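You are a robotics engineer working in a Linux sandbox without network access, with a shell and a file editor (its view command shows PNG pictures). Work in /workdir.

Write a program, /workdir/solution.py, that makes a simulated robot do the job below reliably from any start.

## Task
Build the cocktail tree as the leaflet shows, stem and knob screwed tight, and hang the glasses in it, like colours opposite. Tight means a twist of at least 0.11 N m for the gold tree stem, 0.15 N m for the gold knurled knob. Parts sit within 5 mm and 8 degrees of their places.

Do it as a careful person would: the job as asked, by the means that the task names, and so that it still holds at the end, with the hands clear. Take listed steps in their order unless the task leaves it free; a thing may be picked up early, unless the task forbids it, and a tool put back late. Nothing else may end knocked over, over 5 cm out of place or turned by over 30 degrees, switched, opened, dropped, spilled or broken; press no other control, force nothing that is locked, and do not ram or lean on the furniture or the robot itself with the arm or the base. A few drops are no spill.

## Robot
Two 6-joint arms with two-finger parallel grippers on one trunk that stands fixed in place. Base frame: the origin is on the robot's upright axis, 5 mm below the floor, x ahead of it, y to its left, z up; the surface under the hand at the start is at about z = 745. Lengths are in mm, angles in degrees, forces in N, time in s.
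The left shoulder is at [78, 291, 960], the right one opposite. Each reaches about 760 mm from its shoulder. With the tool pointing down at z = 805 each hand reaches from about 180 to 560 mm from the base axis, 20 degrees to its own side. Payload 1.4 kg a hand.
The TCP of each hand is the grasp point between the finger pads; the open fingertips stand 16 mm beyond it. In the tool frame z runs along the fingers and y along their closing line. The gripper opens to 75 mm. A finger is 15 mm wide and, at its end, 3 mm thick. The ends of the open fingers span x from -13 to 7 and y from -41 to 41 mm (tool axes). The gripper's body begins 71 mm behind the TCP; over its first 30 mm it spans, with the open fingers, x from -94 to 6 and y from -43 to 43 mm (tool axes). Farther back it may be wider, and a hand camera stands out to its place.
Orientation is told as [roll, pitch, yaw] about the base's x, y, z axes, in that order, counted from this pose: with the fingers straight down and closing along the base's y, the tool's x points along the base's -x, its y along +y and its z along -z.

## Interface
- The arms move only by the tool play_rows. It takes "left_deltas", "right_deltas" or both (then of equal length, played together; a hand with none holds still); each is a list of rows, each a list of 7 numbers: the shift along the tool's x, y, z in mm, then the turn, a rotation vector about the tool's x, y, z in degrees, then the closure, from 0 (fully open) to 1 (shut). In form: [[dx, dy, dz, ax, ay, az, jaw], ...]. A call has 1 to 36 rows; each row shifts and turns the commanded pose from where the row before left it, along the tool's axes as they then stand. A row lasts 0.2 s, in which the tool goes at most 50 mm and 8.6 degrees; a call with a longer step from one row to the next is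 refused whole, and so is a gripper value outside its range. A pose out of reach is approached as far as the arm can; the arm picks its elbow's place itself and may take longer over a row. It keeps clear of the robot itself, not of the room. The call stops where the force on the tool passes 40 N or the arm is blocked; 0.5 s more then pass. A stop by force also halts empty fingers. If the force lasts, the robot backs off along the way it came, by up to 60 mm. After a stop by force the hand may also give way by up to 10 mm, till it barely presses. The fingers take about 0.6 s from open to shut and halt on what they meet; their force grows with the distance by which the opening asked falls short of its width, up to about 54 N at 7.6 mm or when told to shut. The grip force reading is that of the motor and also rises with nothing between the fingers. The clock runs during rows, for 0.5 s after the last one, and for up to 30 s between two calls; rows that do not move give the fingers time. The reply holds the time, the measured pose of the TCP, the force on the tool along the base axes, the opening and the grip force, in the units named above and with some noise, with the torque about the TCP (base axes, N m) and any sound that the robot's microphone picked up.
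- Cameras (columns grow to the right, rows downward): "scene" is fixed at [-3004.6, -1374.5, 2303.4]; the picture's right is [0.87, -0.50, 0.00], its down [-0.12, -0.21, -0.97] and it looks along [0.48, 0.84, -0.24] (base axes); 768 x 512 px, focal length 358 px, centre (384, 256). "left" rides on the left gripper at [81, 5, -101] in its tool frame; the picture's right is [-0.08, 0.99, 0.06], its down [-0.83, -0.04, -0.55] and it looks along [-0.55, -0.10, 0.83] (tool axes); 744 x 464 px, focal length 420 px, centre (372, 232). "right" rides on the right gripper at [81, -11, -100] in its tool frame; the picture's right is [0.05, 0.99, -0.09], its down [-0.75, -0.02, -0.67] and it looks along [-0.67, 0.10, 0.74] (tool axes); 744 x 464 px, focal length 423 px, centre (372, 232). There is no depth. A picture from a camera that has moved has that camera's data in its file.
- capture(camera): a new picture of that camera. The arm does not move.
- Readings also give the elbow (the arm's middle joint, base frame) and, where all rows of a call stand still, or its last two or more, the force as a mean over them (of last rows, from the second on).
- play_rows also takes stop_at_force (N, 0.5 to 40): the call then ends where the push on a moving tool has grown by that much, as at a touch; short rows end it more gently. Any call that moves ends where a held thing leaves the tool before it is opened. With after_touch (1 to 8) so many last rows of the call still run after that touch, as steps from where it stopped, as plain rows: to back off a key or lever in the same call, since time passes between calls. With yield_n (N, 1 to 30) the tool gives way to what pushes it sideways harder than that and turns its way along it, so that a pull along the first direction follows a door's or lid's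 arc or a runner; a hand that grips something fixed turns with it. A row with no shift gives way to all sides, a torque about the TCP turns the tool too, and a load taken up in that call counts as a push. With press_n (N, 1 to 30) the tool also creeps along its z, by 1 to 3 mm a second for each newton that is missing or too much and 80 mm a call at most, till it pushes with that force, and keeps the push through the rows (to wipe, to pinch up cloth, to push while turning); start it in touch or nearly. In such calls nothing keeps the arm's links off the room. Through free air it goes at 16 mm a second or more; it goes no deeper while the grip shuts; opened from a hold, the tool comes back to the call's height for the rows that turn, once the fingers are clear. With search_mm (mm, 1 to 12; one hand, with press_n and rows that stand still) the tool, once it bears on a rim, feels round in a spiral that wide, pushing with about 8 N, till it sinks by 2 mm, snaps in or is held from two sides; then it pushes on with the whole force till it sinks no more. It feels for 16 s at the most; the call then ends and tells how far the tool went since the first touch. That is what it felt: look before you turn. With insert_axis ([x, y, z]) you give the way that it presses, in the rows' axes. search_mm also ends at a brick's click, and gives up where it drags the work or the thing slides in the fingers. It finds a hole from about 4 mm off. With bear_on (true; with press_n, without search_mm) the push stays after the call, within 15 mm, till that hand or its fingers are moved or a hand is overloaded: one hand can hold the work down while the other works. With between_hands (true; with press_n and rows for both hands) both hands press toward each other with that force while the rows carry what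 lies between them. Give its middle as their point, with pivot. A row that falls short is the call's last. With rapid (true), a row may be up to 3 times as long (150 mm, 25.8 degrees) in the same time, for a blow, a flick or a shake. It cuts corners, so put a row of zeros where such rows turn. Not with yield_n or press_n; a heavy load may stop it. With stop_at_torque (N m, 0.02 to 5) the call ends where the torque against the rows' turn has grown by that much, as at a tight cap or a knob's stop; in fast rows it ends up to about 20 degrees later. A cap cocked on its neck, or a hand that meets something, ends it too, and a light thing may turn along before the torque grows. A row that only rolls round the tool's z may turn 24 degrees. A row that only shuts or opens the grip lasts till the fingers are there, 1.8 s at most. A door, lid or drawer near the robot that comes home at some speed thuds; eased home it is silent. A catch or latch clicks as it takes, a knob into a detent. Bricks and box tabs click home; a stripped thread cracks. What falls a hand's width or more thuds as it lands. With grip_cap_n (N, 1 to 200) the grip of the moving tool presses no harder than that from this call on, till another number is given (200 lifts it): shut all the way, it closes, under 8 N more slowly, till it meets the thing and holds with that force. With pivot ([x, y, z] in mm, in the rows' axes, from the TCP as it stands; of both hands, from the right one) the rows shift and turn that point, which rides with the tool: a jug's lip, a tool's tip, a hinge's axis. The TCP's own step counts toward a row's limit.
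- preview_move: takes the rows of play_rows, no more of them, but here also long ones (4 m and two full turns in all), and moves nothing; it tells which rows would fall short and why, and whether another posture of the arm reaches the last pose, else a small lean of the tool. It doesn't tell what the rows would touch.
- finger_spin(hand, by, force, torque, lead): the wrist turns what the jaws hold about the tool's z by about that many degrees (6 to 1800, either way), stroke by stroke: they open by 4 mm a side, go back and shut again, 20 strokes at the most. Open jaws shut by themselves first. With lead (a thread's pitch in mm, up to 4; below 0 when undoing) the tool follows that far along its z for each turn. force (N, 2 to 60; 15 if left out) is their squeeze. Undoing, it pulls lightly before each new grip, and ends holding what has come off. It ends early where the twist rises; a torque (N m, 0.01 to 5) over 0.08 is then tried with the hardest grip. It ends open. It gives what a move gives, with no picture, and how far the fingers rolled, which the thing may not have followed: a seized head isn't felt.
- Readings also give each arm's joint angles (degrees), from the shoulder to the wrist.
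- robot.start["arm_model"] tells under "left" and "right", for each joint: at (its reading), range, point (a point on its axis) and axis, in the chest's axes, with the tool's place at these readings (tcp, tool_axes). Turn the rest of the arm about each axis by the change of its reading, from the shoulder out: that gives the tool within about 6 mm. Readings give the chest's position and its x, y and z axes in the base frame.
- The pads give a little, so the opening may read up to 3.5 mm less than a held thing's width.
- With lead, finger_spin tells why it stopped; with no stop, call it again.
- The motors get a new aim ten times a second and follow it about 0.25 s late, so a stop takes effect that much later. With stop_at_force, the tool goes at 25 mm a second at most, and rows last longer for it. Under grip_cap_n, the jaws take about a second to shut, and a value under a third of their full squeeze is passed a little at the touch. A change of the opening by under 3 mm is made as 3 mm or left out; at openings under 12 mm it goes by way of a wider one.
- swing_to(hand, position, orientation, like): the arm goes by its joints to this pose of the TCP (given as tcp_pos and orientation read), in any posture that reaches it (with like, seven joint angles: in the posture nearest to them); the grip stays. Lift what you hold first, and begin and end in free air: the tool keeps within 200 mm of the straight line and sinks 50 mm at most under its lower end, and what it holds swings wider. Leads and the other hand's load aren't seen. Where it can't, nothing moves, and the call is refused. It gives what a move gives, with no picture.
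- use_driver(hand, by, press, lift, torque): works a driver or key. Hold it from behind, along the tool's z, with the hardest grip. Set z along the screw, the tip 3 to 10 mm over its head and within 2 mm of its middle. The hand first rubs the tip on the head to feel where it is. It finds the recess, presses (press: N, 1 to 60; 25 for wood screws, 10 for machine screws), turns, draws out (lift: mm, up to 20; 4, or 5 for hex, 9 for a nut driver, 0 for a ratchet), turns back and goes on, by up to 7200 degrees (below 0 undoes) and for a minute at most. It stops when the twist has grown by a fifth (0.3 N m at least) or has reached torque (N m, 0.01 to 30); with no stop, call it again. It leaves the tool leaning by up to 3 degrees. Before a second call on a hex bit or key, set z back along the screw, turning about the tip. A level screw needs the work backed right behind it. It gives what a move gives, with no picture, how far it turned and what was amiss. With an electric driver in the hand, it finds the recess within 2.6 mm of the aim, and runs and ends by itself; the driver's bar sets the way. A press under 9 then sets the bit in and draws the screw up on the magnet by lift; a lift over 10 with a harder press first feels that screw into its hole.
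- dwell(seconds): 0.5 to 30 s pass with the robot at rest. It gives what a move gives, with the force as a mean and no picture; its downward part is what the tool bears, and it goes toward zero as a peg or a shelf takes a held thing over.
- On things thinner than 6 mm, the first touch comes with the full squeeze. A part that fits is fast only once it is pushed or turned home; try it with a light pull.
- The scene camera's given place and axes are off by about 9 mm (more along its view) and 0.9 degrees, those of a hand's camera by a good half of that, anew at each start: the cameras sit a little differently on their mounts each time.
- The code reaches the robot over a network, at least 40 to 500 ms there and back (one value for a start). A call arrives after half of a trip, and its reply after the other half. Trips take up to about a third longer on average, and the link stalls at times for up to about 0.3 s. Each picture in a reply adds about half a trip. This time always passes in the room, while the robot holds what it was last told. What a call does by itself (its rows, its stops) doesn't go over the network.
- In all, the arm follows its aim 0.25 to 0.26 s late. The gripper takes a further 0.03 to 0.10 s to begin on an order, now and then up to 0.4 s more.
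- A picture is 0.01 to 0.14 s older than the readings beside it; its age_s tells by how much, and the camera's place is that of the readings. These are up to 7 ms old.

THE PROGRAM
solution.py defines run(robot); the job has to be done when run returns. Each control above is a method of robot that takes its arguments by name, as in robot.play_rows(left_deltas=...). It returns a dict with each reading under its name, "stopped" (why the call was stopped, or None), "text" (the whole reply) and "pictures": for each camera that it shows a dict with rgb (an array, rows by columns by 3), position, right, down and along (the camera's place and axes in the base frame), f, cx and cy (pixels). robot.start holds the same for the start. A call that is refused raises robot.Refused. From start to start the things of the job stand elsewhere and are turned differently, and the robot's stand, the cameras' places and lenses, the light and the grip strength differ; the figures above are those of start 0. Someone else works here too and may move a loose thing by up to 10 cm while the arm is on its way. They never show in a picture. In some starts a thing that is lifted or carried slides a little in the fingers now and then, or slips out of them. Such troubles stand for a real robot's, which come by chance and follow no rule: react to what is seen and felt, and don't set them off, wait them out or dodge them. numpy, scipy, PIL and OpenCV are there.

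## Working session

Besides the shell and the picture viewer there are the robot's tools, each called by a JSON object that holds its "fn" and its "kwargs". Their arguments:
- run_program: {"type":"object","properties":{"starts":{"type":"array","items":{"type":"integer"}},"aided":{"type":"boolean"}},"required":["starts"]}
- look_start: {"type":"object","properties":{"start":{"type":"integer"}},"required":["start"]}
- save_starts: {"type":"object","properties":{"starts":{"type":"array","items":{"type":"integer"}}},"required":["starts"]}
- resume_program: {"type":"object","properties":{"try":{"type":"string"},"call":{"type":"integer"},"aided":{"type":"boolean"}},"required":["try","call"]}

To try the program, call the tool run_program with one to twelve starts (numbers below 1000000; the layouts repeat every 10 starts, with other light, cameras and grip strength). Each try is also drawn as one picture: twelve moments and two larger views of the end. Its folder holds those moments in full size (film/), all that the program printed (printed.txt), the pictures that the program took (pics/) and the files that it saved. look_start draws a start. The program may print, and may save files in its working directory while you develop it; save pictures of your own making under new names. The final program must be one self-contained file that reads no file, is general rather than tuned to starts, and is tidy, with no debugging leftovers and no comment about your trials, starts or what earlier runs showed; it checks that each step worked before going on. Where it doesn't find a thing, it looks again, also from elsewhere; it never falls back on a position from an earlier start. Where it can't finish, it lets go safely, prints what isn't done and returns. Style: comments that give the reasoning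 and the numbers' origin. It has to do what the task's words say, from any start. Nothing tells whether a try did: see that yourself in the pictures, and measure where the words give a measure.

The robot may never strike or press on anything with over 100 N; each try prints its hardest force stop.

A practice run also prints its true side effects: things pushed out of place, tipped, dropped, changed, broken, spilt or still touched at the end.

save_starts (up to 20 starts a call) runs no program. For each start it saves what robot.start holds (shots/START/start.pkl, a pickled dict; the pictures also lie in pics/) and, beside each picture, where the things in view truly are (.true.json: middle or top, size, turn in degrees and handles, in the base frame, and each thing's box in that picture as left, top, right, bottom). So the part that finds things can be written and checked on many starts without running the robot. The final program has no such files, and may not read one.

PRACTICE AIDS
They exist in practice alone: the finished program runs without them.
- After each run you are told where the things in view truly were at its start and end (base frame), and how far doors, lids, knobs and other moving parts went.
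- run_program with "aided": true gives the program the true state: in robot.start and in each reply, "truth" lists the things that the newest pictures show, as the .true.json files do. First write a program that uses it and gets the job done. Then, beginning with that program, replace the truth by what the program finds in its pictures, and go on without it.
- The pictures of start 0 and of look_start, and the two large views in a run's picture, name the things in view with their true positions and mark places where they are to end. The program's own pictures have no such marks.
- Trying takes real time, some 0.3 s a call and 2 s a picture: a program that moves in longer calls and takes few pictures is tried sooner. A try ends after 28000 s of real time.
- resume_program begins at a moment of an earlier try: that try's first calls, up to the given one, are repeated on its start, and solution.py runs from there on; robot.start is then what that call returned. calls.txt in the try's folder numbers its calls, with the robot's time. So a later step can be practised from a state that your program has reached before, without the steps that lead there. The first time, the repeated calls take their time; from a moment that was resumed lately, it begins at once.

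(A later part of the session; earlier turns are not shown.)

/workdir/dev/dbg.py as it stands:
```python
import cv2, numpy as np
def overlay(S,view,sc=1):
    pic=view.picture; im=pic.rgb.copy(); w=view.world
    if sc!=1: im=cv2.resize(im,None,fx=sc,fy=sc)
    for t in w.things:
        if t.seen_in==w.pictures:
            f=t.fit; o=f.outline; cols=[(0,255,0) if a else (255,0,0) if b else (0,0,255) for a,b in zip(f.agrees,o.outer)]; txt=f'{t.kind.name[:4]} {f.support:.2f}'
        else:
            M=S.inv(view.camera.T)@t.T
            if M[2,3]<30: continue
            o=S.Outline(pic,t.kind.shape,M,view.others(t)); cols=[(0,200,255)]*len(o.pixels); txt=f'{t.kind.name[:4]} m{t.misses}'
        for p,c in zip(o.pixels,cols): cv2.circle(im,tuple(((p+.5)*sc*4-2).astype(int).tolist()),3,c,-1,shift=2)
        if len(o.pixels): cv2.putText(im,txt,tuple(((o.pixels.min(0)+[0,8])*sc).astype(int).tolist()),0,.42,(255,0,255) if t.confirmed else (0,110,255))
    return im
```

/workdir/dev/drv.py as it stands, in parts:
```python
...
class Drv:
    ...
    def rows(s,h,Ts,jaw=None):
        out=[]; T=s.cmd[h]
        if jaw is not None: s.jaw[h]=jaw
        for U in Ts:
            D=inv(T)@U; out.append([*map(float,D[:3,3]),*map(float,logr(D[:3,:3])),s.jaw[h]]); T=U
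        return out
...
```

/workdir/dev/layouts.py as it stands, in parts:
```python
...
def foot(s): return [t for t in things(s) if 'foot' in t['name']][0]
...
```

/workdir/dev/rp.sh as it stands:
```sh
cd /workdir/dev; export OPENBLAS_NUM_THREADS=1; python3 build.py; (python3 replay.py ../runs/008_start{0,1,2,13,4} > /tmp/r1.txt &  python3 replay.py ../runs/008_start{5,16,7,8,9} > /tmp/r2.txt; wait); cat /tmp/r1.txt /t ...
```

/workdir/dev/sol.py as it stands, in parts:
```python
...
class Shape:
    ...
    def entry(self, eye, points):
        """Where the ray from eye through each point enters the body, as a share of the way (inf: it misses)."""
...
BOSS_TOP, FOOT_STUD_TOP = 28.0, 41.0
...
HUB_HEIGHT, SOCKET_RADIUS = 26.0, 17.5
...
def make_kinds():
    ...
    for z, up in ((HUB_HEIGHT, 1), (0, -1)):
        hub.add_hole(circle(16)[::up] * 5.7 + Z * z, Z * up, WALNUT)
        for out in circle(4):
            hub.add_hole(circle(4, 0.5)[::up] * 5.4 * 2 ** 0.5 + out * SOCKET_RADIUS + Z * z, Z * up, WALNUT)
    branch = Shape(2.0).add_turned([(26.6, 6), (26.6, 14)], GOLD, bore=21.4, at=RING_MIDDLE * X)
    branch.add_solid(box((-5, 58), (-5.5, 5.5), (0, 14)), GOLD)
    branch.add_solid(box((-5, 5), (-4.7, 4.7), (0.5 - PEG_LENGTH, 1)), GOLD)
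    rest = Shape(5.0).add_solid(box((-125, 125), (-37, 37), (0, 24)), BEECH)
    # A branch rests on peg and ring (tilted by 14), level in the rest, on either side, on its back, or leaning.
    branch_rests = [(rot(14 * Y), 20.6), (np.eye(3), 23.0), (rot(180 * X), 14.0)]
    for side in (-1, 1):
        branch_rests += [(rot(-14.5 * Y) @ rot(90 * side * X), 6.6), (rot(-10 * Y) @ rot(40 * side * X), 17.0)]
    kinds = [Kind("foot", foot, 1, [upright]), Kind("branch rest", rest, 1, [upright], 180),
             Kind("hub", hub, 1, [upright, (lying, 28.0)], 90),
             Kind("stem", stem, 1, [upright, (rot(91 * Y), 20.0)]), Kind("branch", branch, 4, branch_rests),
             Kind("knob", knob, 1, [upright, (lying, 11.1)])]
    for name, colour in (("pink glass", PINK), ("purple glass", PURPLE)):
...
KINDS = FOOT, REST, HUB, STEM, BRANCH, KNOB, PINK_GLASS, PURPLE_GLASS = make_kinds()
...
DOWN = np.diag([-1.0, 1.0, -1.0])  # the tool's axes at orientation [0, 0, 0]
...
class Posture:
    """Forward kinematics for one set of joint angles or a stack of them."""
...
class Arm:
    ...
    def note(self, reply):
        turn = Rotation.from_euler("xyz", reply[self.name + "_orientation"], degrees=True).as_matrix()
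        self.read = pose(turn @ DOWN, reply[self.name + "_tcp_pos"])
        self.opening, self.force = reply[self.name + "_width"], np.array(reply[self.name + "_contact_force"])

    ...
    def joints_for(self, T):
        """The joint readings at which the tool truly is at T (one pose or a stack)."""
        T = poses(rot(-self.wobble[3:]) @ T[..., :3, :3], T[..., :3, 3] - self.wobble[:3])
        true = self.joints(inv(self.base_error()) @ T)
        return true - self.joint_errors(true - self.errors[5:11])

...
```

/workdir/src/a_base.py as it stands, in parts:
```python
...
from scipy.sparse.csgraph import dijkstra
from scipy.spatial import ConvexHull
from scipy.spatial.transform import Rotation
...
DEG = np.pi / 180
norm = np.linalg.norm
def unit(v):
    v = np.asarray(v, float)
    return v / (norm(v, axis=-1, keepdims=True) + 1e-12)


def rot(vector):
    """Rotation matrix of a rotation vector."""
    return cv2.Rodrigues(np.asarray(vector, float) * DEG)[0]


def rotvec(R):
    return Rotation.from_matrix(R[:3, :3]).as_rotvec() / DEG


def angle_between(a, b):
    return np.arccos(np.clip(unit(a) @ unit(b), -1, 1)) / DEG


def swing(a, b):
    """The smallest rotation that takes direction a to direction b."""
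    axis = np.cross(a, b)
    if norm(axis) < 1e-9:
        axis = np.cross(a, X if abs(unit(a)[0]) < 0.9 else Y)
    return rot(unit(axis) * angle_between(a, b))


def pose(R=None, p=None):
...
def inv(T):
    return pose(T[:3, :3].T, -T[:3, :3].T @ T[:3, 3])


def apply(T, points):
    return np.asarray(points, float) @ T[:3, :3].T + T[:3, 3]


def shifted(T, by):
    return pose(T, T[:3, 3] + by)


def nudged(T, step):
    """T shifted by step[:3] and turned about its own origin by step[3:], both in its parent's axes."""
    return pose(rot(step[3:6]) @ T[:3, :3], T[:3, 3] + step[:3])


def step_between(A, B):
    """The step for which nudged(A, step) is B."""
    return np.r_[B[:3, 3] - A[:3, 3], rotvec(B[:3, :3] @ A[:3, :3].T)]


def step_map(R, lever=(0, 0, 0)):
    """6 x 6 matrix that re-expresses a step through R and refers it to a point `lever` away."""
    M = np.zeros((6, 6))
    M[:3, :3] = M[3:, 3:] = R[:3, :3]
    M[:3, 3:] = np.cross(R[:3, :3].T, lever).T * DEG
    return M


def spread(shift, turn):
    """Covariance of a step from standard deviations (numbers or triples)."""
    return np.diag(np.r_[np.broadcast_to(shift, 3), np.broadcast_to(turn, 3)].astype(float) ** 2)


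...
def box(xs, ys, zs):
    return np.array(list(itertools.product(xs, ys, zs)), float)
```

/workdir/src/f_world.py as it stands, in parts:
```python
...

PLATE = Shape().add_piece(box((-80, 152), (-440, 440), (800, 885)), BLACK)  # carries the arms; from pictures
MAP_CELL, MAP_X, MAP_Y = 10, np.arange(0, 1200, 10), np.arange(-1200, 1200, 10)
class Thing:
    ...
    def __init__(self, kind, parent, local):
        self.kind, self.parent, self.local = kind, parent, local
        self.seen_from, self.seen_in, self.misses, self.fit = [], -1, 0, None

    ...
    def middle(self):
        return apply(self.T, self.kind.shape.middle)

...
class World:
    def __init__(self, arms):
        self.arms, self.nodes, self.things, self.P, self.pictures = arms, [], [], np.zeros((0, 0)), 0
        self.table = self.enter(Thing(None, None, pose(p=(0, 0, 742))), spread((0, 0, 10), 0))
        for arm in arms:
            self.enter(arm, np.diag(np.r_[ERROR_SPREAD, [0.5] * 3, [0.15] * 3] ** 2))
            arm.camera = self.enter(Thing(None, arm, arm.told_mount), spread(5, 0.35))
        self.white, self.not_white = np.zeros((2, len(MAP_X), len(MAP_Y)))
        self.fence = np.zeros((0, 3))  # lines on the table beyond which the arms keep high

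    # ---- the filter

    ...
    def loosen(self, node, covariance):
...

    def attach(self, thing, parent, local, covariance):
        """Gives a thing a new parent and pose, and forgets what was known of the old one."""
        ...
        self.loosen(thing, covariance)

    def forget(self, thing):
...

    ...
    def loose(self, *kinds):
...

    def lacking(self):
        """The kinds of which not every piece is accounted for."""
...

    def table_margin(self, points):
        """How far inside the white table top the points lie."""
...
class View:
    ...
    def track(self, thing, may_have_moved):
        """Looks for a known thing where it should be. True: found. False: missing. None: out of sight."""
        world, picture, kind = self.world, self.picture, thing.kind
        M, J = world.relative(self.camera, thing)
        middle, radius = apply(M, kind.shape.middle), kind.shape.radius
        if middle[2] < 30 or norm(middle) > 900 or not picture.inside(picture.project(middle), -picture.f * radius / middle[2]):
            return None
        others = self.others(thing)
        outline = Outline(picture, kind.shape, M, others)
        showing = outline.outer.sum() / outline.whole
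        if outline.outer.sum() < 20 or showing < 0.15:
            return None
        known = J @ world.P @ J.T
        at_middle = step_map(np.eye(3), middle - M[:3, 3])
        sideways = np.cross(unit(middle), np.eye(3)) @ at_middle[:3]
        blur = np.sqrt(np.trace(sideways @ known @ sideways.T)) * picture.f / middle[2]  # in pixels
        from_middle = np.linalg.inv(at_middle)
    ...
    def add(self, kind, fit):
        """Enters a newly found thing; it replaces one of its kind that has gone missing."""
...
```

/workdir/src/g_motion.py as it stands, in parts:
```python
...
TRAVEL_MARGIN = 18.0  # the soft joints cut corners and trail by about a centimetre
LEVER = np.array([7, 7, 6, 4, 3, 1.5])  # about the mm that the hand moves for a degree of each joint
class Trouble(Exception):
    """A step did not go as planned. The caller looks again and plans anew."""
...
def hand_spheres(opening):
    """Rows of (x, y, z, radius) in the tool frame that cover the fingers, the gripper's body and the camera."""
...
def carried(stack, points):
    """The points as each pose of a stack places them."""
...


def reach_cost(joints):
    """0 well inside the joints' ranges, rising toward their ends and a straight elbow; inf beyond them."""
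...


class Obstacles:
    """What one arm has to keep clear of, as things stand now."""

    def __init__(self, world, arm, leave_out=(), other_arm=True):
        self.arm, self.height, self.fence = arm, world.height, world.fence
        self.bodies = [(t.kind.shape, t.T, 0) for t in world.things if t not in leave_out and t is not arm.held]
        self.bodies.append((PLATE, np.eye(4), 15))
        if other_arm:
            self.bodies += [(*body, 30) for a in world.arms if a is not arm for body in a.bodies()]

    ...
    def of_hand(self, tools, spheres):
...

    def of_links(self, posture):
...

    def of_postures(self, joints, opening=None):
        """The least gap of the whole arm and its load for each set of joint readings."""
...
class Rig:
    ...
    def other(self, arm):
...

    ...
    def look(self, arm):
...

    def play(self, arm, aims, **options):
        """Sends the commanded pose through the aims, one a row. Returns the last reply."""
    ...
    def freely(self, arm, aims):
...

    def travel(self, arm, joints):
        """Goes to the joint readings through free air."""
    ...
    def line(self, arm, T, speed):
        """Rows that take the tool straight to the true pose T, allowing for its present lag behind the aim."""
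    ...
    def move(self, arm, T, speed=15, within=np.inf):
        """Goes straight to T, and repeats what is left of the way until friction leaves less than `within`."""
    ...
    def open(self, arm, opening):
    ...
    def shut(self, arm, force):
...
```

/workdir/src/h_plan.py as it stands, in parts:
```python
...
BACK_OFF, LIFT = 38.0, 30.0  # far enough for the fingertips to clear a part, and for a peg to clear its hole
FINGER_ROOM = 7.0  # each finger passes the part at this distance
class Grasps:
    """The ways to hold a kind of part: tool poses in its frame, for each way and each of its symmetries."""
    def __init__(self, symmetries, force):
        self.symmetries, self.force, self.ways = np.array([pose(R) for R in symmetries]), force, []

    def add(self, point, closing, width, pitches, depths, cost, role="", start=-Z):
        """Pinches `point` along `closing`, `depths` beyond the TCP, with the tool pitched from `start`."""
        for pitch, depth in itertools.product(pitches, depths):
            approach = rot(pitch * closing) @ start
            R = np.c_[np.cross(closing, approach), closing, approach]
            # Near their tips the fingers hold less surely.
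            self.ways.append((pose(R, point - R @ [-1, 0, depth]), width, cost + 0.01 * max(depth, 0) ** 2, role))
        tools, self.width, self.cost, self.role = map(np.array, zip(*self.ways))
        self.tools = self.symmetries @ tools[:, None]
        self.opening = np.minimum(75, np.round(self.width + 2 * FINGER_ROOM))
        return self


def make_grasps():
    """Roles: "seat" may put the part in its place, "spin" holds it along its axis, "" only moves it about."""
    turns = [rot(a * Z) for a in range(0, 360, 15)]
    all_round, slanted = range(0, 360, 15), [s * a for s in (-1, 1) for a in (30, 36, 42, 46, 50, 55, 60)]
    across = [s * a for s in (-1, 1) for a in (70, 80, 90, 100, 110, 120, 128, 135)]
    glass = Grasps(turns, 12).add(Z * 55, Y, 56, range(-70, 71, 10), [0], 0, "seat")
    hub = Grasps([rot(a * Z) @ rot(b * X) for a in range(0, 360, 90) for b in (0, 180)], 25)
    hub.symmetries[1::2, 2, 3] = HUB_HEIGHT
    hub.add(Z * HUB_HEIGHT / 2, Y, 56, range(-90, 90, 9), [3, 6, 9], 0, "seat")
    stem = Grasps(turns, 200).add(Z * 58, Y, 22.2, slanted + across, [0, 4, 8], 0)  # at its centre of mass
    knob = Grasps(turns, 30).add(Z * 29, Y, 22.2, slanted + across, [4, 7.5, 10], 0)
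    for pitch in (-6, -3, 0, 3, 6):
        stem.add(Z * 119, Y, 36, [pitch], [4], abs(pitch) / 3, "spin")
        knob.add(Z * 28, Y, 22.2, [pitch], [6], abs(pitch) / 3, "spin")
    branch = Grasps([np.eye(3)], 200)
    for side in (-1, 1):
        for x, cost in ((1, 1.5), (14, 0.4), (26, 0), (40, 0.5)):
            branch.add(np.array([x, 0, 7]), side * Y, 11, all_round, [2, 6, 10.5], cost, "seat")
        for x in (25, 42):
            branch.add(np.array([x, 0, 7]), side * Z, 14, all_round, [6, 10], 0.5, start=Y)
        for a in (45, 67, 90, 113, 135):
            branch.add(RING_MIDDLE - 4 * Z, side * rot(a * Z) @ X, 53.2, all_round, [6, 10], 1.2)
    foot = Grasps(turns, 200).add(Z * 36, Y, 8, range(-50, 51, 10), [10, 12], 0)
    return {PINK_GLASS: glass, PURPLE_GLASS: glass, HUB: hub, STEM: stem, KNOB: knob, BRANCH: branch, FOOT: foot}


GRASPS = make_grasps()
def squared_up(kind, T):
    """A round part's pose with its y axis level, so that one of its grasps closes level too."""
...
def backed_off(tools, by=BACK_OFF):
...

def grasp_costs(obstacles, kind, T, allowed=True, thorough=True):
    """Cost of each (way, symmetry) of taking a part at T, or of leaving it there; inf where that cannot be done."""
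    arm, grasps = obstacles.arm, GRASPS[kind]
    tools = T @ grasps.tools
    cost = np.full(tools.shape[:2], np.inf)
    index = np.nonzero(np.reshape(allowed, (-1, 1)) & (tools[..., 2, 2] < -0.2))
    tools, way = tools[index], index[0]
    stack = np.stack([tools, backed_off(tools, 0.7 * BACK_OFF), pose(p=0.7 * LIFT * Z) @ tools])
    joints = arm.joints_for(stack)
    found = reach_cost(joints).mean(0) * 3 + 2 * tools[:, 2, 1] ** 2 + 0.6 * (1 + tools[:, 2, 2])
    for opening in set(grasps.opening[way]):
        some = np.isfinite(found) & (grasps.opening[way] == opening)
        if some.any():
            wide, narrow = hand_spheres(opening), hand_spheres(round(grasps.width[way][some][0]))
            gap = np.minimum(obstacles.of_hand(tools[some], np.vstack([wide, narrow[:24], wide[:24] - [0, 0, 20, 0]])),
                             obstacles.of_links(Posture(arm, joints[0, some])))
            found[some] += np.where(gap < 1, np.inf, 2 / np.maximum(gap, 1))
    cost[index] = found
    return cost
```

```bash
cd /workdir; python3 - <<'E'
p='/workdir/src/h_plan.py'; s=open(p).read()
i=s.index("def grasp_costs(")
s=s[:i]+'''def awkwardness(tools, joints):
    """Prefers joints away from their ends, fingers that close level and a tool that points down."""
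    return 3 * reach_cost(joints) + 2 * tools[..., 2, 1] ** 2 + 0.6 * (1 + tools[..., 2, 2])


def grasp_costs(obstacles, grasps, T, allowed=True):
    """Cost of each (way, symmetry) of taking a part at T, or of leaving it there; inf where that cannot be done."""
    arm, tools = obstacles.arm, T @ grasps.tools
    cost = np.full(tools.shape[:2], np.inf)
    index = np.nonzero(np.reshape(allowed, (-1, 1)) & above_table(tools, grasps, obstacles.height))
    tools, way = tools[index], index[0]
    joints = arm.joints_for(np.stack([tools, backed_off(tools, 0.6 * BACK_OFF), pose(p=0.6 * LIFT * Z) @ tools]))
    found = awkwardness(tools, joints).mean(0)
    for width in set(grasps.width[way]):
        some = np.isfinite(found) & (grasps.width[way] == width)
        if some.any():
            wide, narrow = hand_spheres(opening_for(width)), hand_spheres(round(width))
            gap = np.minimum(obstacles.of_hand(tools[some], np.vstack([wide, narrow[:24], wide[:24] - [0, 0, 20, 0]])),
                             obstacles.of_links(Posture(arm, joints[0, some])))
            found[some] += np.where(gap < 1, np.inf, 2 / np.maximum(gap, 1))
    cost[index] = found
    return cost


def above_table(tools, grasps, height):
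    """A quick first test of grasps: the hand's outermost corners keep off the table."""
    corners = np.array([[6, 0, 16], [-6, 0, 16], [-20, 0, 0], [-100, 25, -55], [104, 0, -96]])
    lowest = tools[..., 2, 3] + (tools[..., 2, :3:2] @ corners[:, ::2].T - abs(tools[..., 2, 1:2]) * (
        corners[:, 1] + grasps.width[:, None, None] / 2 + FINGER_ROOM)).min(-1)
    return (lowest > height) & (tools[..., 2, 2] < -0.1)


# ======================================================================================================
# Getting a part into the right hand the right way round, if need be by way of the table
# ======================================================================================================

MOVE_COST = 6.0  # each further pick and put is worth this much awkwardness


class Stop:
    """A pose in which a part is let go, and the one in which it then comes to rest."""

    def __init__(self, release, rest=None):
        self.release, self.rest = release, release if rest is None else rest


def room_around(world, points, leave_out=()):
    """Distance on the table from each point to the nearest thing, reserved place or table edge."""
    room = np.minimum(world.table_margin(points) + 10, points[:, 0] - 180)
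    for thing in world.things:
        if thing not in leave_out:
            room = np.minimum(room, cKDTree(apply(thing.T, thing.kind.bulk[::3])[:, :2]).query(points[:, :2])[0])
    for centre, radius in world.reserved:
        room = np.minimum(room, norm(points[:, :2] - centre[:2], axis=1) - radius)
    return room


def table_stops(world, thing):
    """Free places within easy reach, with the poses in which the part may be left there."""
    kind, grid = thing.kind, box(range(220, 700, 20), range(-760, 761, 20), [world.height])
    room = room_around(world, grid, [thing])
    wanted = [(x, 0, 0) for x in (300, 400, 500)]
    wanted += [a.base + r * rot(turn * a.side * Z) @ X for a in world.arms for r, turn in ((360, -20), (380, 25), (500, 0))]
    spots = {int((norm((grid - at)[:, :2], axis=1) - 4 * np.minimum(room, kind.shape.radius + 45)).argmin())
             for at in wanted}
    R, height = kind.rests[0]
    manners = [(R, R, height)]
    if kind in (STEM, KNOB):
        manners.append((kind.rests[1][0], *kind.rests[1]))
    if kind is BRANCH:  # let go when rolled by 35 degrees it sinks onto peg and ring; it would balance at 60
        manners += [(rot(9 * Y) @ rot(roll * X), R, height) for roll in (-35, 35) if thing.T[2, 2] < 0.9]
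        manners += [(kind.rests[k][0], *kind.rests[k]) for k in (3, 5) if thing.T[2, 2] < -0.3]
    stops = []
    for spot, (released, resting, height) in itertools.product(grid[sorted(spots)], manners):
        period = 1 if kind.shape.is_round and resting[2, 2] > 0.99 else kind.period
        for yaw in range(0, period, 15 if kind is HUB else 30):
            turn = pose(rot(yaw * Z), spot) @ pose(p=-(resting @ kind.shape.middle) * [1, 1, 0])
            stops.append(Stop(turn @ pose(released, -Z * (kind.shape.points @ released[2]).min()),
                              turn @ pose(resting, Z * height)))
    skins = carried(np.array([stop.rest for stop in stops]), kind.skin)
    room = room_around(world, skins.reshape(-1, 3), [thing]).reshape(len(stops), -1).min(1)
    return [stop for stop, free in zip(stops, room) if free > 18]


class Leg:
    """One pick and put: by which arm, where to, and what each way of holding costs from then on."""

    def __init__(self, arm, stop, onward):
        self.arm, self.stop, self.onward = arm, stop, onward


def plan_leg(world, thing, goals, arms, role):
    """The first leg of the cheapest chain of picks and puts that ends with one of the arms at one of the goals."""
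    obstacles = [Obstacles(world, arm, [thing], other_arm=False) for arm in world.arms]
    grasps, holder = GRASPS[thing.kind], thing.parent if thing.parent in world.arms else None
    if holder:
        grasps = grasps.with_actual(thing)
    finishing = [(arm in arms) & ((grasps.role == role) | (not role)) for arm in world.arms]
    stops, exact = [Stop(squared_up(thing.kind, thing.T))] + goals, set()
    costs = np.full((2, 2, len(stops), len(grasps.cost)), np.inf)  # by taking or putting, arm, stop and way

    def work_out(putting, a, j):
        allowed = finishing[a] if 0 < j <= len(goals) else True
        T = stops[j].release if putting else stops[j].rest
        costs[putting, a, j] = grasp_costs(obstacles[a], grasps, T, allowed).min(1)
        exact.add((putting, a, j))

    def guess(T, allowed=(True, True)):
        tools = T @ grasps.tools
        cost, index = np.full((2, *tools.shape[:2]), np.inf), above_table(tools, grasps, world.height + 1)
        for a, arm in enumerate(world.arms):
            if norm((T[:3, 3] - arm.base)[:2]) < 780:
                cost[a][index] = 1.5 + awkwardness(tools[index], arm.joints(tools[index]))
        return [np.where(may, c.min(1), np.inf) for may, c in zip(allowed, cost)]

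    def search():
        """Value iteration on guessed costs, which are worked out properly along the best chain only."""
        for _ in range(60):
            left = np.where([0 < j <= len(goals) for j in range(len(stops))], 0, np.inf)
            for _ in range(4):
                onward = (costs[1] + left[:, None]).min(1) + grasps.cost + MOVE_COST
                left = np.minimum(left, (costs[0] + onward[:, None]).min((0, 2)))
            if np.isinf(left[0]):
                break
            chain, j = [], 0
            while left[j] > 0:
                a, way = np.unravel_index((costs[0, :, j] + onward).argmin(), onward.shape)
                chain.append((0, a, j))
                j = int((costs[1, a, :, way] + left).argmin())
                chain.append((1, a, j))
            if exact.issuperset(chain):
                _, a, j = chain[1]
                return left[0], Leg(world.arms[a], stops[j], costs[1, a, j] + grasps.cost)
            for link in set(chain) - exact:
                work_out(*link)
        return np.inf, None

    for a, arm in enumerate(world.arms):
        if holder:
            costs[0, a, 0, -1] = 0 if arm is holder else np.inf
            exact.add((0, a, 0))
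        else:
            work_out(0, a, 0)
    if np.isinf(costs[0, :, 0]).all():
        return None
    costs[1, :, 1:] = np.stack([guess(goal.release, finishing) for goal in goals], axis=1)
    total, leg = search()
    if total > 2 * MOVE_COST + 3:
        between = table_stops(world, thing)
        stops += between
        for stop in between:
            taking = guess(stop.rest)
            both = [taking, taking if abs(stop.release - stop.rest)[:3, :3].max() < 0.01 else guess(stop.release)]
            costs = np.concatenate([costs, np.array(both)[:, :, None]], axis=2)
        total, leg = search()
    return leg


'''
s=s.replace('''        tools, self.width, self.cost, self.role = map(np.array, zip(*self.ways))
        self.tools = self.symmetries @ tools[:, None]
        self.opening = np.minimum(75, np.round(self.width + 2 * FINGER_ROOM))
        return self
''','''        return self.gather()

    def gather(self):
        tools, self.width, self.cost, self.role = map(np.array, zip(*self.ways))
        self.tools = self.symmetries @ tools[:, None]
        return self

    def with_actual(self, thing, others=True):
        """These ways and, last, the one in which the thing is seen to sit in the hand."""
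        grasps = Grasps(self.symmetries, self.force)
        _, width, _, role = self.ways[thing.way]
        if role == "spin" and thing.local[2, 2] > -np.cos(12 * DEG):
            role = ""
        grasps.ways = self.ways * others + [(inv(thing.local), width, 0, role)]
        return grasps.gather()


def opening_for(width):
    return min(75, round(width + 2 * FINGER_ROOM))
''')
s=s.replace("np.array([pose(R) for R in symmetries])","np.array(symmetries)")
s=s.replace("turns = [rot(a * Z) for","turns = [pose(rot(a * Z)) for")
s=s.replace('''[rot(a * Z) @ rot(b * X) for a in range(0, 360, 90) for b in (0, 180)], 25)
    hub.symmetries[1::2, 2, 3] = HUB_HEIGHT
''','''turns[::6] + [turn @ pose(rot(180 * X), Z * HUB_HEIGHT) for turn in turns[::6]], 25)
''').replace("Grasps([np.eye(3)]","Grasps([np.eye(4)]")
open(p,'w').write(s)
p='/workdir/src/a_base.py'; s=open(p).read()
s=s.replace("import ConvexHull","import ConvexHull, cKDTree")
open(p,'w').write(s)
p='/workdir/src/f_world.py'; s=open(p).read()
s=s.replace('''the arms keep high
''','''the arms keep high
        self.reserved = []  # (centre, radius) of places on the table where nothing is to be left
''')
open(p,'w').write(s)
E
cat > src/i_handling.py <<'E'
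# ======================================================================================================
# Looking, picking and putting down
# ======================================================================================================

PARKED = np.array([-15, -25, 100, 65, 90, 0.0])  # the hand high over its own side
SIGHT = unit([-0.36, 0, 1])  # a line of sight in the tool frame that passes well in front of the fingers


class Handler(Rig):
    def park(self, arm):
        if not norm(arm.joints(arm.read) - PARKED) < 8:
            self.travel(arm, PARKED)

    def go(self, arm, T):
        """Travels to the true pose T, with the other arm out of the way."""
        self.park(self.other(arm))
        self.travel(arm, arm.joints_for(T))

    def viewpoint(self, arm, point, distances, elevations, thing=None):
        """The best (cost, joints) from which the arm's camera sees a point, or a thing from a new side."""
        tools, costs = [], []
        for azimuth, (i, distance), (k, elevation) in itertools.product(
                range(-170, 180, 10), enumerate(distances), enumerate(elevations)):
            R = rot(azimuth * Z) @ rot((elevation + angle_between(SIGHT, Z) - 90) * Y) @ DOWN
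            tools.append(pose(R, point - R @ (distance * SIGHT + arm.camera.local[:3, 3])))
            costs.append(0.7 * (i + k))
        joints = arm.joints_for(np.array(tools))
        costs = costs + 2 * reach_cost(joints) + np.nan_to_num(norm((joints - arm.joints(arm.read)) * LEVER, axis=1) / 900)
        obstacles, best = Obstacles(self.world, arm, other_arm=self.other(arm).held is not None), (np.inf, None)
        for index in np.argsort(costs)[:80]:
            cost = costs[index]
            if cost < best[0] and obstacles.of_postures(joints[index][None])[0] > TRAVEL_MARGIN + 4:
                if thing:
                    eye, marks = apply(tools[index], arm.camera.local[:3, 3]), apply(thing.T, thing.kind.skin)
                    hidden = [shape.entry(apply(inv(T), eye), apply(inv(T), marks)) < 1
                              for shape, T, _ in obstacles.bodies if norm(T - thing.T) > 0]
                    cost += 6 * np.any(hidden, axis=0).mean()
                    cost += sum(4 * max(0, 1 - norm(eye - old) / 150) for old in thing.tried_from[-4:])
                best = min(best, (cost, joints[index]), key=lambda entry: entry[0])
        return best

    def inspect(self, point, thing=None, distances=(260, 330, 420), elevations=(62, 50, 74, 38, 28)):
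        """Takes a picture of a place with the empty hand that is best placed for it."""
        choices = [(*self.viewpoint(arm, point, distances, elevations, thing), arm) for arm in self.arms if not arm.held]
        cost, joints, arm = min(choices, key=lambda entry: entry[0])
        if np.isfinite(cost):
            if not self.other(arm).held:
                self.park(self.other(arm))
            arm.jaw = 0.85  # nearly shut fingers hide least
            self.travel(arm, joints)
            self.look(arm)

    def survey(self, kinds=KINDS, near=None):
        """Looks over the table, from ever new places, until all things of the kinds are found."""
        world = self.world
        places = [(x, side * y) for x, y in ((360, 260), (330, 40), (380, 520), (560, 330), (560, 80), (220, 130),
                                             (560, 600), (720, 180), (720, 450), (230, 420), (330, 720))
                  for side in (1, -1)]
        if near is not None:
            places = [near[:2], near[:2] - [70, 0]] + sorted(places, key=lambda place: norm(place - near[:2]))
        for place in places:
            for _ in range(4):
                unsure = [t for t in world.things if t.kind in world.lacking() and t.kind in kinds and t.parent is
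                          world.table and (not t.confirmed or t.misses) and len(t.tried_from) < len(t.seen_from) + 3]
                if unsure and world.pictures > 5:
                    thing = min(unsure, key=lambda t: norm(t.middle[:2]))
                    self.inspect(thing.middle, thing)
            if not set(kinds) & set(world.lacking()) and world.pictures > 5:
                return True
            self.inspect(np.array([*place, world.height]), distances=(360, 300, 440))
        return not set(kinds) & set(world.lacking())

    def hover(self, arm, T, up=0.0, back=0.0):
        """T raised or backed off as asked. Where the arm cannot do that, the tool leans outward or goes less far."""
        outward = np.cross(unit((T[:3, 3] - arm.base) * [1, 1, 0]), Z)
        for share, lean in itertools.product((1, 0.8, 0.6, 0.4), (0, 3, 6, 10)):
            there = nudged(backed_off(T, share * back), np.r_[share * up * Z, lean * outward])
            if np.isfinite(reach_cost(arm.joints_for(there))):
                return there
        raise Trouble(f"the {arm.name} arm has no room to approach")

    def approach(self, arm, thing, onward):
        """Sets the open fingers round a thing in the best of the ways with a finite onward cost; returns that way."""
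        grasps = GRASPS[thing.kind]
        for _ in range(3):
            thing.local = squared_up(thing.kind, thing.local)
            costs = grasp_costs(Obstacles(self.world, arm, [thing], False), grasps, thing.T, np.isfinite(onward))
            way, symmetry = np.unravel_index((costs + onward[:, None]).argmin(), costs.shape)
            if np.isinf(costs[way, symmetry]):
                raise Trouble(f"the {thing.kind.name} cannot be taken as planned")
            planned = thing.T @ grasps.tools[way, symmetry]
            arm.jaw = 1 - max(opening_for(grasps.width[way]), 45) / 75
            self.go(arm, self.hover(arm, planned, back=BACK_OFF + 12))
            self.look(arm)  # someone may have moved it meanwhile
            if thing.seen_in != self.world.pictures:
                self.freely(arm, self.line(arm, self.hover(arm, arm.T, up=25, back=40), 25))
                self.look(arm)
            if thing.seen_in != self.world.pictures:
                thing.misses = max(1, thing.misses)
                raise Trouble(f"the {thing.kind.name} is not where it was")
            tool = thing.T @ grasps.tools[way, symmetry]
            if norm(step_between(planned, tool)) < 9:
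                arm.jaw = 1 - opening_for(grasps.width[way]) / 75
                self.move(arm, self.hover(arm, tool, back=22), within=2.5)
                self.move(arm, tool, 8, within=1.3)
                return way
        raise Trouble(f"the {thing.kind.name} does not stay put")

    def pick(self, arm, thing, onward):
        grasps = GRASPS[thing.kind]
        thing.way = self.approach(arm, thing, onward)
        width, local = grasps.width[thing.way], inv(arm.T) @ thing.T
        self.shut(arm, grasps.force)
        if not width - 5 < arm.opening < width + 4:  # the pads give by up to 3.5 mm
            self.withdraw(arm, width)
            raise Trouble(f"the fingers did not close properly on the {thing.kind.name}")
        # The closing fingers centre the thing and turn it square to them; the rest of its pose stays as it was.
        meant = min((inv(tool) for tool in grasps.tools[thing.way]), key=lambda T: norm(step_between(T, local)))
        off = local @ inv(meant)
        local = pose(rot(rotvec(off) * Y), off[:3, 3] * [1, 0, 1]) @ meant
        arm.held = thing
        self.world.attach(thing, arm, local, self.play_in_fingers(local, 1))
        self.move(arm, self.hover(arm, arm.T, up=LIFT), 8)
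        self.check_hold(arm)

    @staticmethod
    def play_in_fingers(local, scale):
        """Covariance of a held thing's pose: it slides and swivels between the pads, but hardly across them."""
        about_pads = step_map(np.eye(3), local[:3, 3] - 5 * Z)
        return scale ** 2 * about_pads @ spread((1.5, 0.6, 1.5), (1.5, 4, 1.5)) @ about_pads.T

    def check_hold(self, arm):
        """Makes sure that the hand still has its load, and sees how it sits."""
        thing = arm.held
        if arm.opening < GRASPS[thing.kind].width[thing.way] / 2 - 2:
            arm.held = None
            self.world.forget(thing)
            self.lost_at = arm.T[:3, 3]
            raise Trouble(f"the {thing.kind.name} slipped out of the fingers")
        self.world.loosen(thing, self.play_in_fingers(thing.local, 0.3))
        self.look(arm)

    def tool_for(self, arm, T):
        """The best tool pose that has the load at T, or None."""
        grasps = GRASPS[arm.held.kind].with_actual(arm.held, others=False)
        costs = grasp_costs(Obstacles(self.world, arm, other_arm=False, slack=2), grasps, T)[0]
        return T @ grasps.tools[0, costs.argmin()] if np.isfinite(costs.min()) else None

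    @staticmethod
    def aligned(arm, tool, T):
        """The tool pose near the given one that has the load, as it now sits in the hand, at T."""
        load = tool @ arm.held.local
        if arm.held.kind.shape.is_round:
            T = pose(swing(load[:3, 2], T[:3, 2]) @ load[:3, :3], T[:3, 3])
        else:
            T = min(T @ GRASPS[arm.held.kind].symmetries, key=lambda option: norm(step_between(option, load)[3:]))
        return T @ inv(arm.held.local)

    def withdraw(self, arm, width):
        self.open(arm, opening_for(max(width, arm.opening)))
        self.move(arm, self.hover(arm, arm.T, back=BACK_OFF), 12)

    def put_down(self, arm, stop, tool):
        world, thing = self.world, arm.held
        release, rest = (inv(world.table.T) @ T for T in (stop.release, stop.rest))
        self.go(arm, self.hover(arm, tool, up=LIFT))
        self.check_hold(arm)
        if room_around(world, apply(stop.rest, thing.kind.skin), [thing]).min() < 6:
            raise Trouble(f"the place for the {thing.kind.name} is no longer free")
        tool = self.aligned(arm, tool, world.table.T @ release)
        self.move(arm, shifted(tool, 6 * Z), 10, within=2)
        self.move(arm, shifted(tool, -1.5 * Z), 3)  # the soft joints take up what is too much
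        arm.held = None
        world.attach(thing, world.table, rest, spread((6, 6, 1), (2, 2, 8)))
        self.withdraw(arm, arm.opening)
        self.look(arm)

    def fetch(self, thing, goals, arms, role):
        """Gets a thing into a hand that can bring it to one of the goals. Returns the arm, the goal and the tool pose."""
        for _ in range(6):
            stops = goals()
            leg = plan_leg(self.world, thing, stops, arms, role)
            if leg is None:
                raise Trouble(f"there is no way to handle the {thing.kind.name}")
            if not leg.arm.held:
                self.pick(leg.arm, thing, leg.onward)
            tool = self.tool_for(leg.arm, leg.stop.release)
            if tool is not None:
                if leg.stop in stops:
                    return leg.arm, stops.index(leg.stop), tool
                self.put_down(leg.arm, leg.stop, tool)
        raise Trouble(f"the {thing.kind.name} would not come right in the hand")


E
python3 - <<'E'
p='/workdir/src/g_motion.py'; s=open(p).read()
s=s.replace('''leave_out=(), other_arm=True):
        self.arm, self.height, self.fence = arm, world.height, world.fence''','''leave_out=(), other_arm=True, slack=0.0):
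        self.arm, self.height, self.fence, self.slack = arm, world.height - slack, world.fence, slack''')
s=s.replace("[(t.kind.shape, t.T, 0) for","[(t.kind.shape, t.T, -slack) for").replace(", self.slack = arm, world.height - slack, world.fence, slack"," = arm, world.height - slack, world.fence")
open(p,'w').write(s)
p='/workdir/src/f_world.py'; s=open(p).read()
s=s.replace("self.seen_from, self.seen_in, self.misses, self.fit = [], -1, 0, None","self.seen_from, self.tried_from, self.seen_in, self.misses, self.fit = [], [], -1, 0, None")
s=s.replace('''        others = self.others(thing)
        outline = Outline''','''        thing.tried_from.append(self.camera.T[:3, 3])
        others = self.others(thing)
        outline = Outline''')
open(p,'w').write(s)
E
cat > dev/har.py <<'E'
"""dev harness"""
import sys,os,pickle,time,traceback,functools,io
os.environ['OPENBLAS_NUM_THREADS']='1'
import sol as S
from sol import *
from dbg import overlay
cv2.setNumThreads(1)
np.set_printoptions(precision=1,suppress=True,linewidth=200)
LOG=None; N=[0]; CLK=[0]; TRUTH=[None]
def log(*a):
    global LOG
    if LOG is None: LOG=open('dev.txt','w')
    print(f'[{N[0]} {CLK[0]:.0f}]',*a,file=LOG,flush=True)
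def say(*a): print(f'[{N[0]}]',*a); log('##',*a)
class P(pickle.Pickler):
    def persistent_id(s,o):
        if isinstance(o,S.Kind): return S.KINDS.index(o)
        if isinstance(o,Wrap): return 'robot'
        if isinstance(o,S.Fit): return 'none'
class U(pickle.Unpickler):
    robot=None
    def persistent_load(s,i): return s.robot if i=='robot' else None if i=='none' else S.KINDS[i]
def dump(o,p):
    with open(p,'wb') as f: P(f).dump(o)
def load(p,robot=None):
    u=U(open(p,'rb')); u.robot=robot; return u.load()
def checkpoint(rig,tag=''):
    os.makedirs('ck',exist_ok=True); dump(rig,f'ck/{N[0]}.pkl'); log('CHECKPOINT',tag)
class Wrap:
    def __init__(s,robot): s._r=robot; s.start=robot.start; s.Refused=robot.Refused
    def __getattr__(s,name):
        def f(**k):
            r=getattr(s._r,name)(**k); N[0]+=1; CLK[0]=r.get('clock',CLK[0]); s.last=r
            if r.get('truth'): TRUTH[0]=r['truth']
            if name!='capture':
                h=k.get('hand') or ('left' if 'left_deltas' in k else 'right'); rows=k.get(h+'_deltas')
                log(name,h[0],*([len(rows),np.sum(rows,0)[:6],round(rows[-1][6],2)] if rows else []),{a:b for a,b in k.items() if 'deltas' not in a and a!='hand'} or '','->',np.array(r[h+'_tcp_pos']),np.array(r[h+'_orientation']),'F',np.array(r[h+'_contact_force']),'w',r[h+'_width'],r[h+'_gripper_force'],'STOP '+r['stopped'] if r['stopped'] else '',{a:b for a,b in r.items() if not a.startswith(('left_','right_','chest')) and a not in('pictures','text','stopped','clock','truth')} or '')
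            return r
        return f
_see=S.World.see
def see(s,arm,data):
    os.makedirs('ov',exist_ok=True); n=s.pictures+1
    w,nw=s.white,s.not_white; s.white,s.not_white=w.astype(np.uint8),nw.astype(np.uint8)
    dump((s,arm,{**data,'rgb':cv2.imencode('.png',data['rgb'],[cv2.IMWRITE_PNG_COMPRESSION,1])[1]}),f'ov/{n}.pkl'); s.white,s.not_white=w,nw
    before={t:t.local.copy() for t in s.things}; t0=time.process_time()
    v=_see(s,arm,data)
    cv2.imwrite(f'ov/{n}.jpg',overlay(S,v)[...,::-1],[cv2.IMWRITE_JPEG_QUALITY,92])
    o=[]
    for t in s.things:
        nm=t.kind.name.replace('branch rest','rest')[:4]
        if t not in before: o.append(f'NEW {nm}{t.middle}')
        elif t is arm.held or norm(step_between(before[t],t.local))>4: o.append(f'{"HELD " if t is arm.held else ""}{nm}{step_between(before[t],t.local)}'+(f' s{t.fit.support:.2f}/{t.fit.share:.2f}' if t.seen_in==n else ' unseen'))
        elif t.misses: o.append(f'{nm} m{t.misses}')
    o+=[f'GONE {t.kind.name}' for t in before if t not in s.things]
    log(f'PIC {n} {arm.name[0]} {time.process_time()-t0:.1f}s',sum(t.seen_in==n for t in s.things),'; '.join(o))
    return v
def hook(): S.World.see=see
def trace(cls,*names):
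    for n in names:
        def mk(f,n):
            def g(s,*a,**k):
                log('>>',n,*[x.name if isinstance(x,(Arm,Kind)) else f'{x.kind.name}{x.middle}' if isinstance(x,Thing) else f'stop{x.rest[:3,3]}{x.release[:3,2]}' if isinstance(x,Stop) else x if isinstance(x,np.ndarray) and x.size<4 else '' for x in a]); return f(s,*a,**k)
            return g
        setattr(cls,n,mk(getattr(cls,n),n))
def resume(robot,run,call):
    N[0]=call; return load(f'/workdir/runs/{run}/ck/{call}.pkl',Wrap(robot))
E
cat > solution.py <<'E'
import sys; sys.path.insert(0,'/workdir/dev')
from har import *
hook(); trace(Handler,'pick','put_down','inspect','approach')
def run(robot):
    H=Handler(Wrap(robot)); w=H.world
    try:
        for a in H.arms: w.see(a,robot.start['pictures'][a.name])
        say(H.survey()); checkpoint(H)
        L=H.arms[0]; foot=w.loose(FOOT)[0]; stem=w.loose(STEM)[0]
        say(foot.T[:3,3])
        H.approach(L,foot,GRASPS[FOOT].cost); H.look(L); H.shut(L,200); say('stud',L.opening)
        for i in range(3):
            r=H.play(L,H.line(L,shifted(L.T,[-20,0,0]),5)); say(L.T[:3,3],L.force,L.opening,r['stopped'])
        H.withdraw(L,8); foot.local[0,3]-=55; w.loosen(foot,spread((15,15,0),0)); H.look(L); say(foot.T[:3,3]); checkpoint(H)
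        arm,i,tool=H.fetch(stem,lambda:[Stop(shifted(foot.T,Z*BOSS_TOP))],[L],'spin'); checkpoint(H); say('have stem')
    except Exception: traceback.print_exc(file=sys.stdout)
E
cd dev; python3 build.py; python3 -c "import har"
```

```text
(no output)
```

{"fn": "run_program", "kwargs": {"starts": [6], "aided": true}}

```text
start 6: the program ran to its end; ended at 96 s after 51 calls; force stops 0; side effects: ct stem is still touched; picture: runs/011_start6/film.png
truly, at the start (base frame, mm): marble tree foot middle [462.0, 269.0, 767.0], turned -70.0 degrees; walnut hub middle [290.0, 52.0, 760.0], turned -5.0 degrees; gold tree branch middle [334.0, 588.0, 766.0], turned -81.0 degrees; purple cordial glass middle [374.0, -109.0, 784.0], turned -23.0 degrees; gold tree branch middle [463.0, 723.0, 752.0], turned -135.0 degrees; pink cordial glass middle [584.0, 53.0, 784.0], turned -58.0 degrees; gold tree branch middle [536.0, 475.0, 752.0], turned 129.0 degrees; purple cordial glass middle [480.0, 65.0, 784.0], turned 163.0 degrees; gold tree branch middle [220.0, 491.0, 752.0], turned 180.0 degrees; pink cordial glass middle [466.0, -121.0, 784.0], turned -35.0 degrees; gold tree stem middle [270.0, 278.0, 765.0], turned 118.0 degrees; gold knurled knob middle [265.0, 147.0, 758.0], turned -67.0 degrees; beech branch rest middle [380.0, 531.0, 759.0], turned -105.0 degrees
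truly, at the end (base frame, mm): marble tree foot middle [452.0, 267.0, 767.0], turned -71.0 degrees; walnut hub middle [290.0, 52.0, 760.0], turned -5.0 degrees; gold tree branch middle [334.0, 588.0, 766.0], turned -81.0 degrees; purple cordial glass middle [374.0, -109.0, 784.0], turned -23.0 degrees; gold tree branch middle [463.0, 723.0, 752.0], turned -135.0 degrees; gold tree branch middle [536.0, 475.0, 752.0], turned 129.0 degrees; purple cordial glass middle [480.0, 65.0, 784.0], turned 163.0 degrees; gold tree branch middle [220.0, 491.0, 752.0], turned 180.0 degrees; pink cordial glass middle [466.0, -121.0, 784.0], turned -35.0 degrees; gold tree stem middle [279.0, -57.0, 842.0], turned 38.0 degrees; gold knurled knob middle [265.0, 147.0, 758.0], turned -67.0 degrees; wooden muddler middle [431.0, -648.0, 809.0], turned -84.0 degrees
[15] True
[15] [457.6 274.3 744.7]
[21] stud 7.0
[22] [455.6 275.4 791.8] [ 9.5 -0.8  0.4] 7.3 None
[23] [453.  275.1 792. ] [10.2 -1.1 -0.3] 7.9 None
[24] [443.8 272.9 792.6] [11.   0.3  0.3] 8.1 None
[27] [448.7 271.7 745.7]
[51] have stem
```

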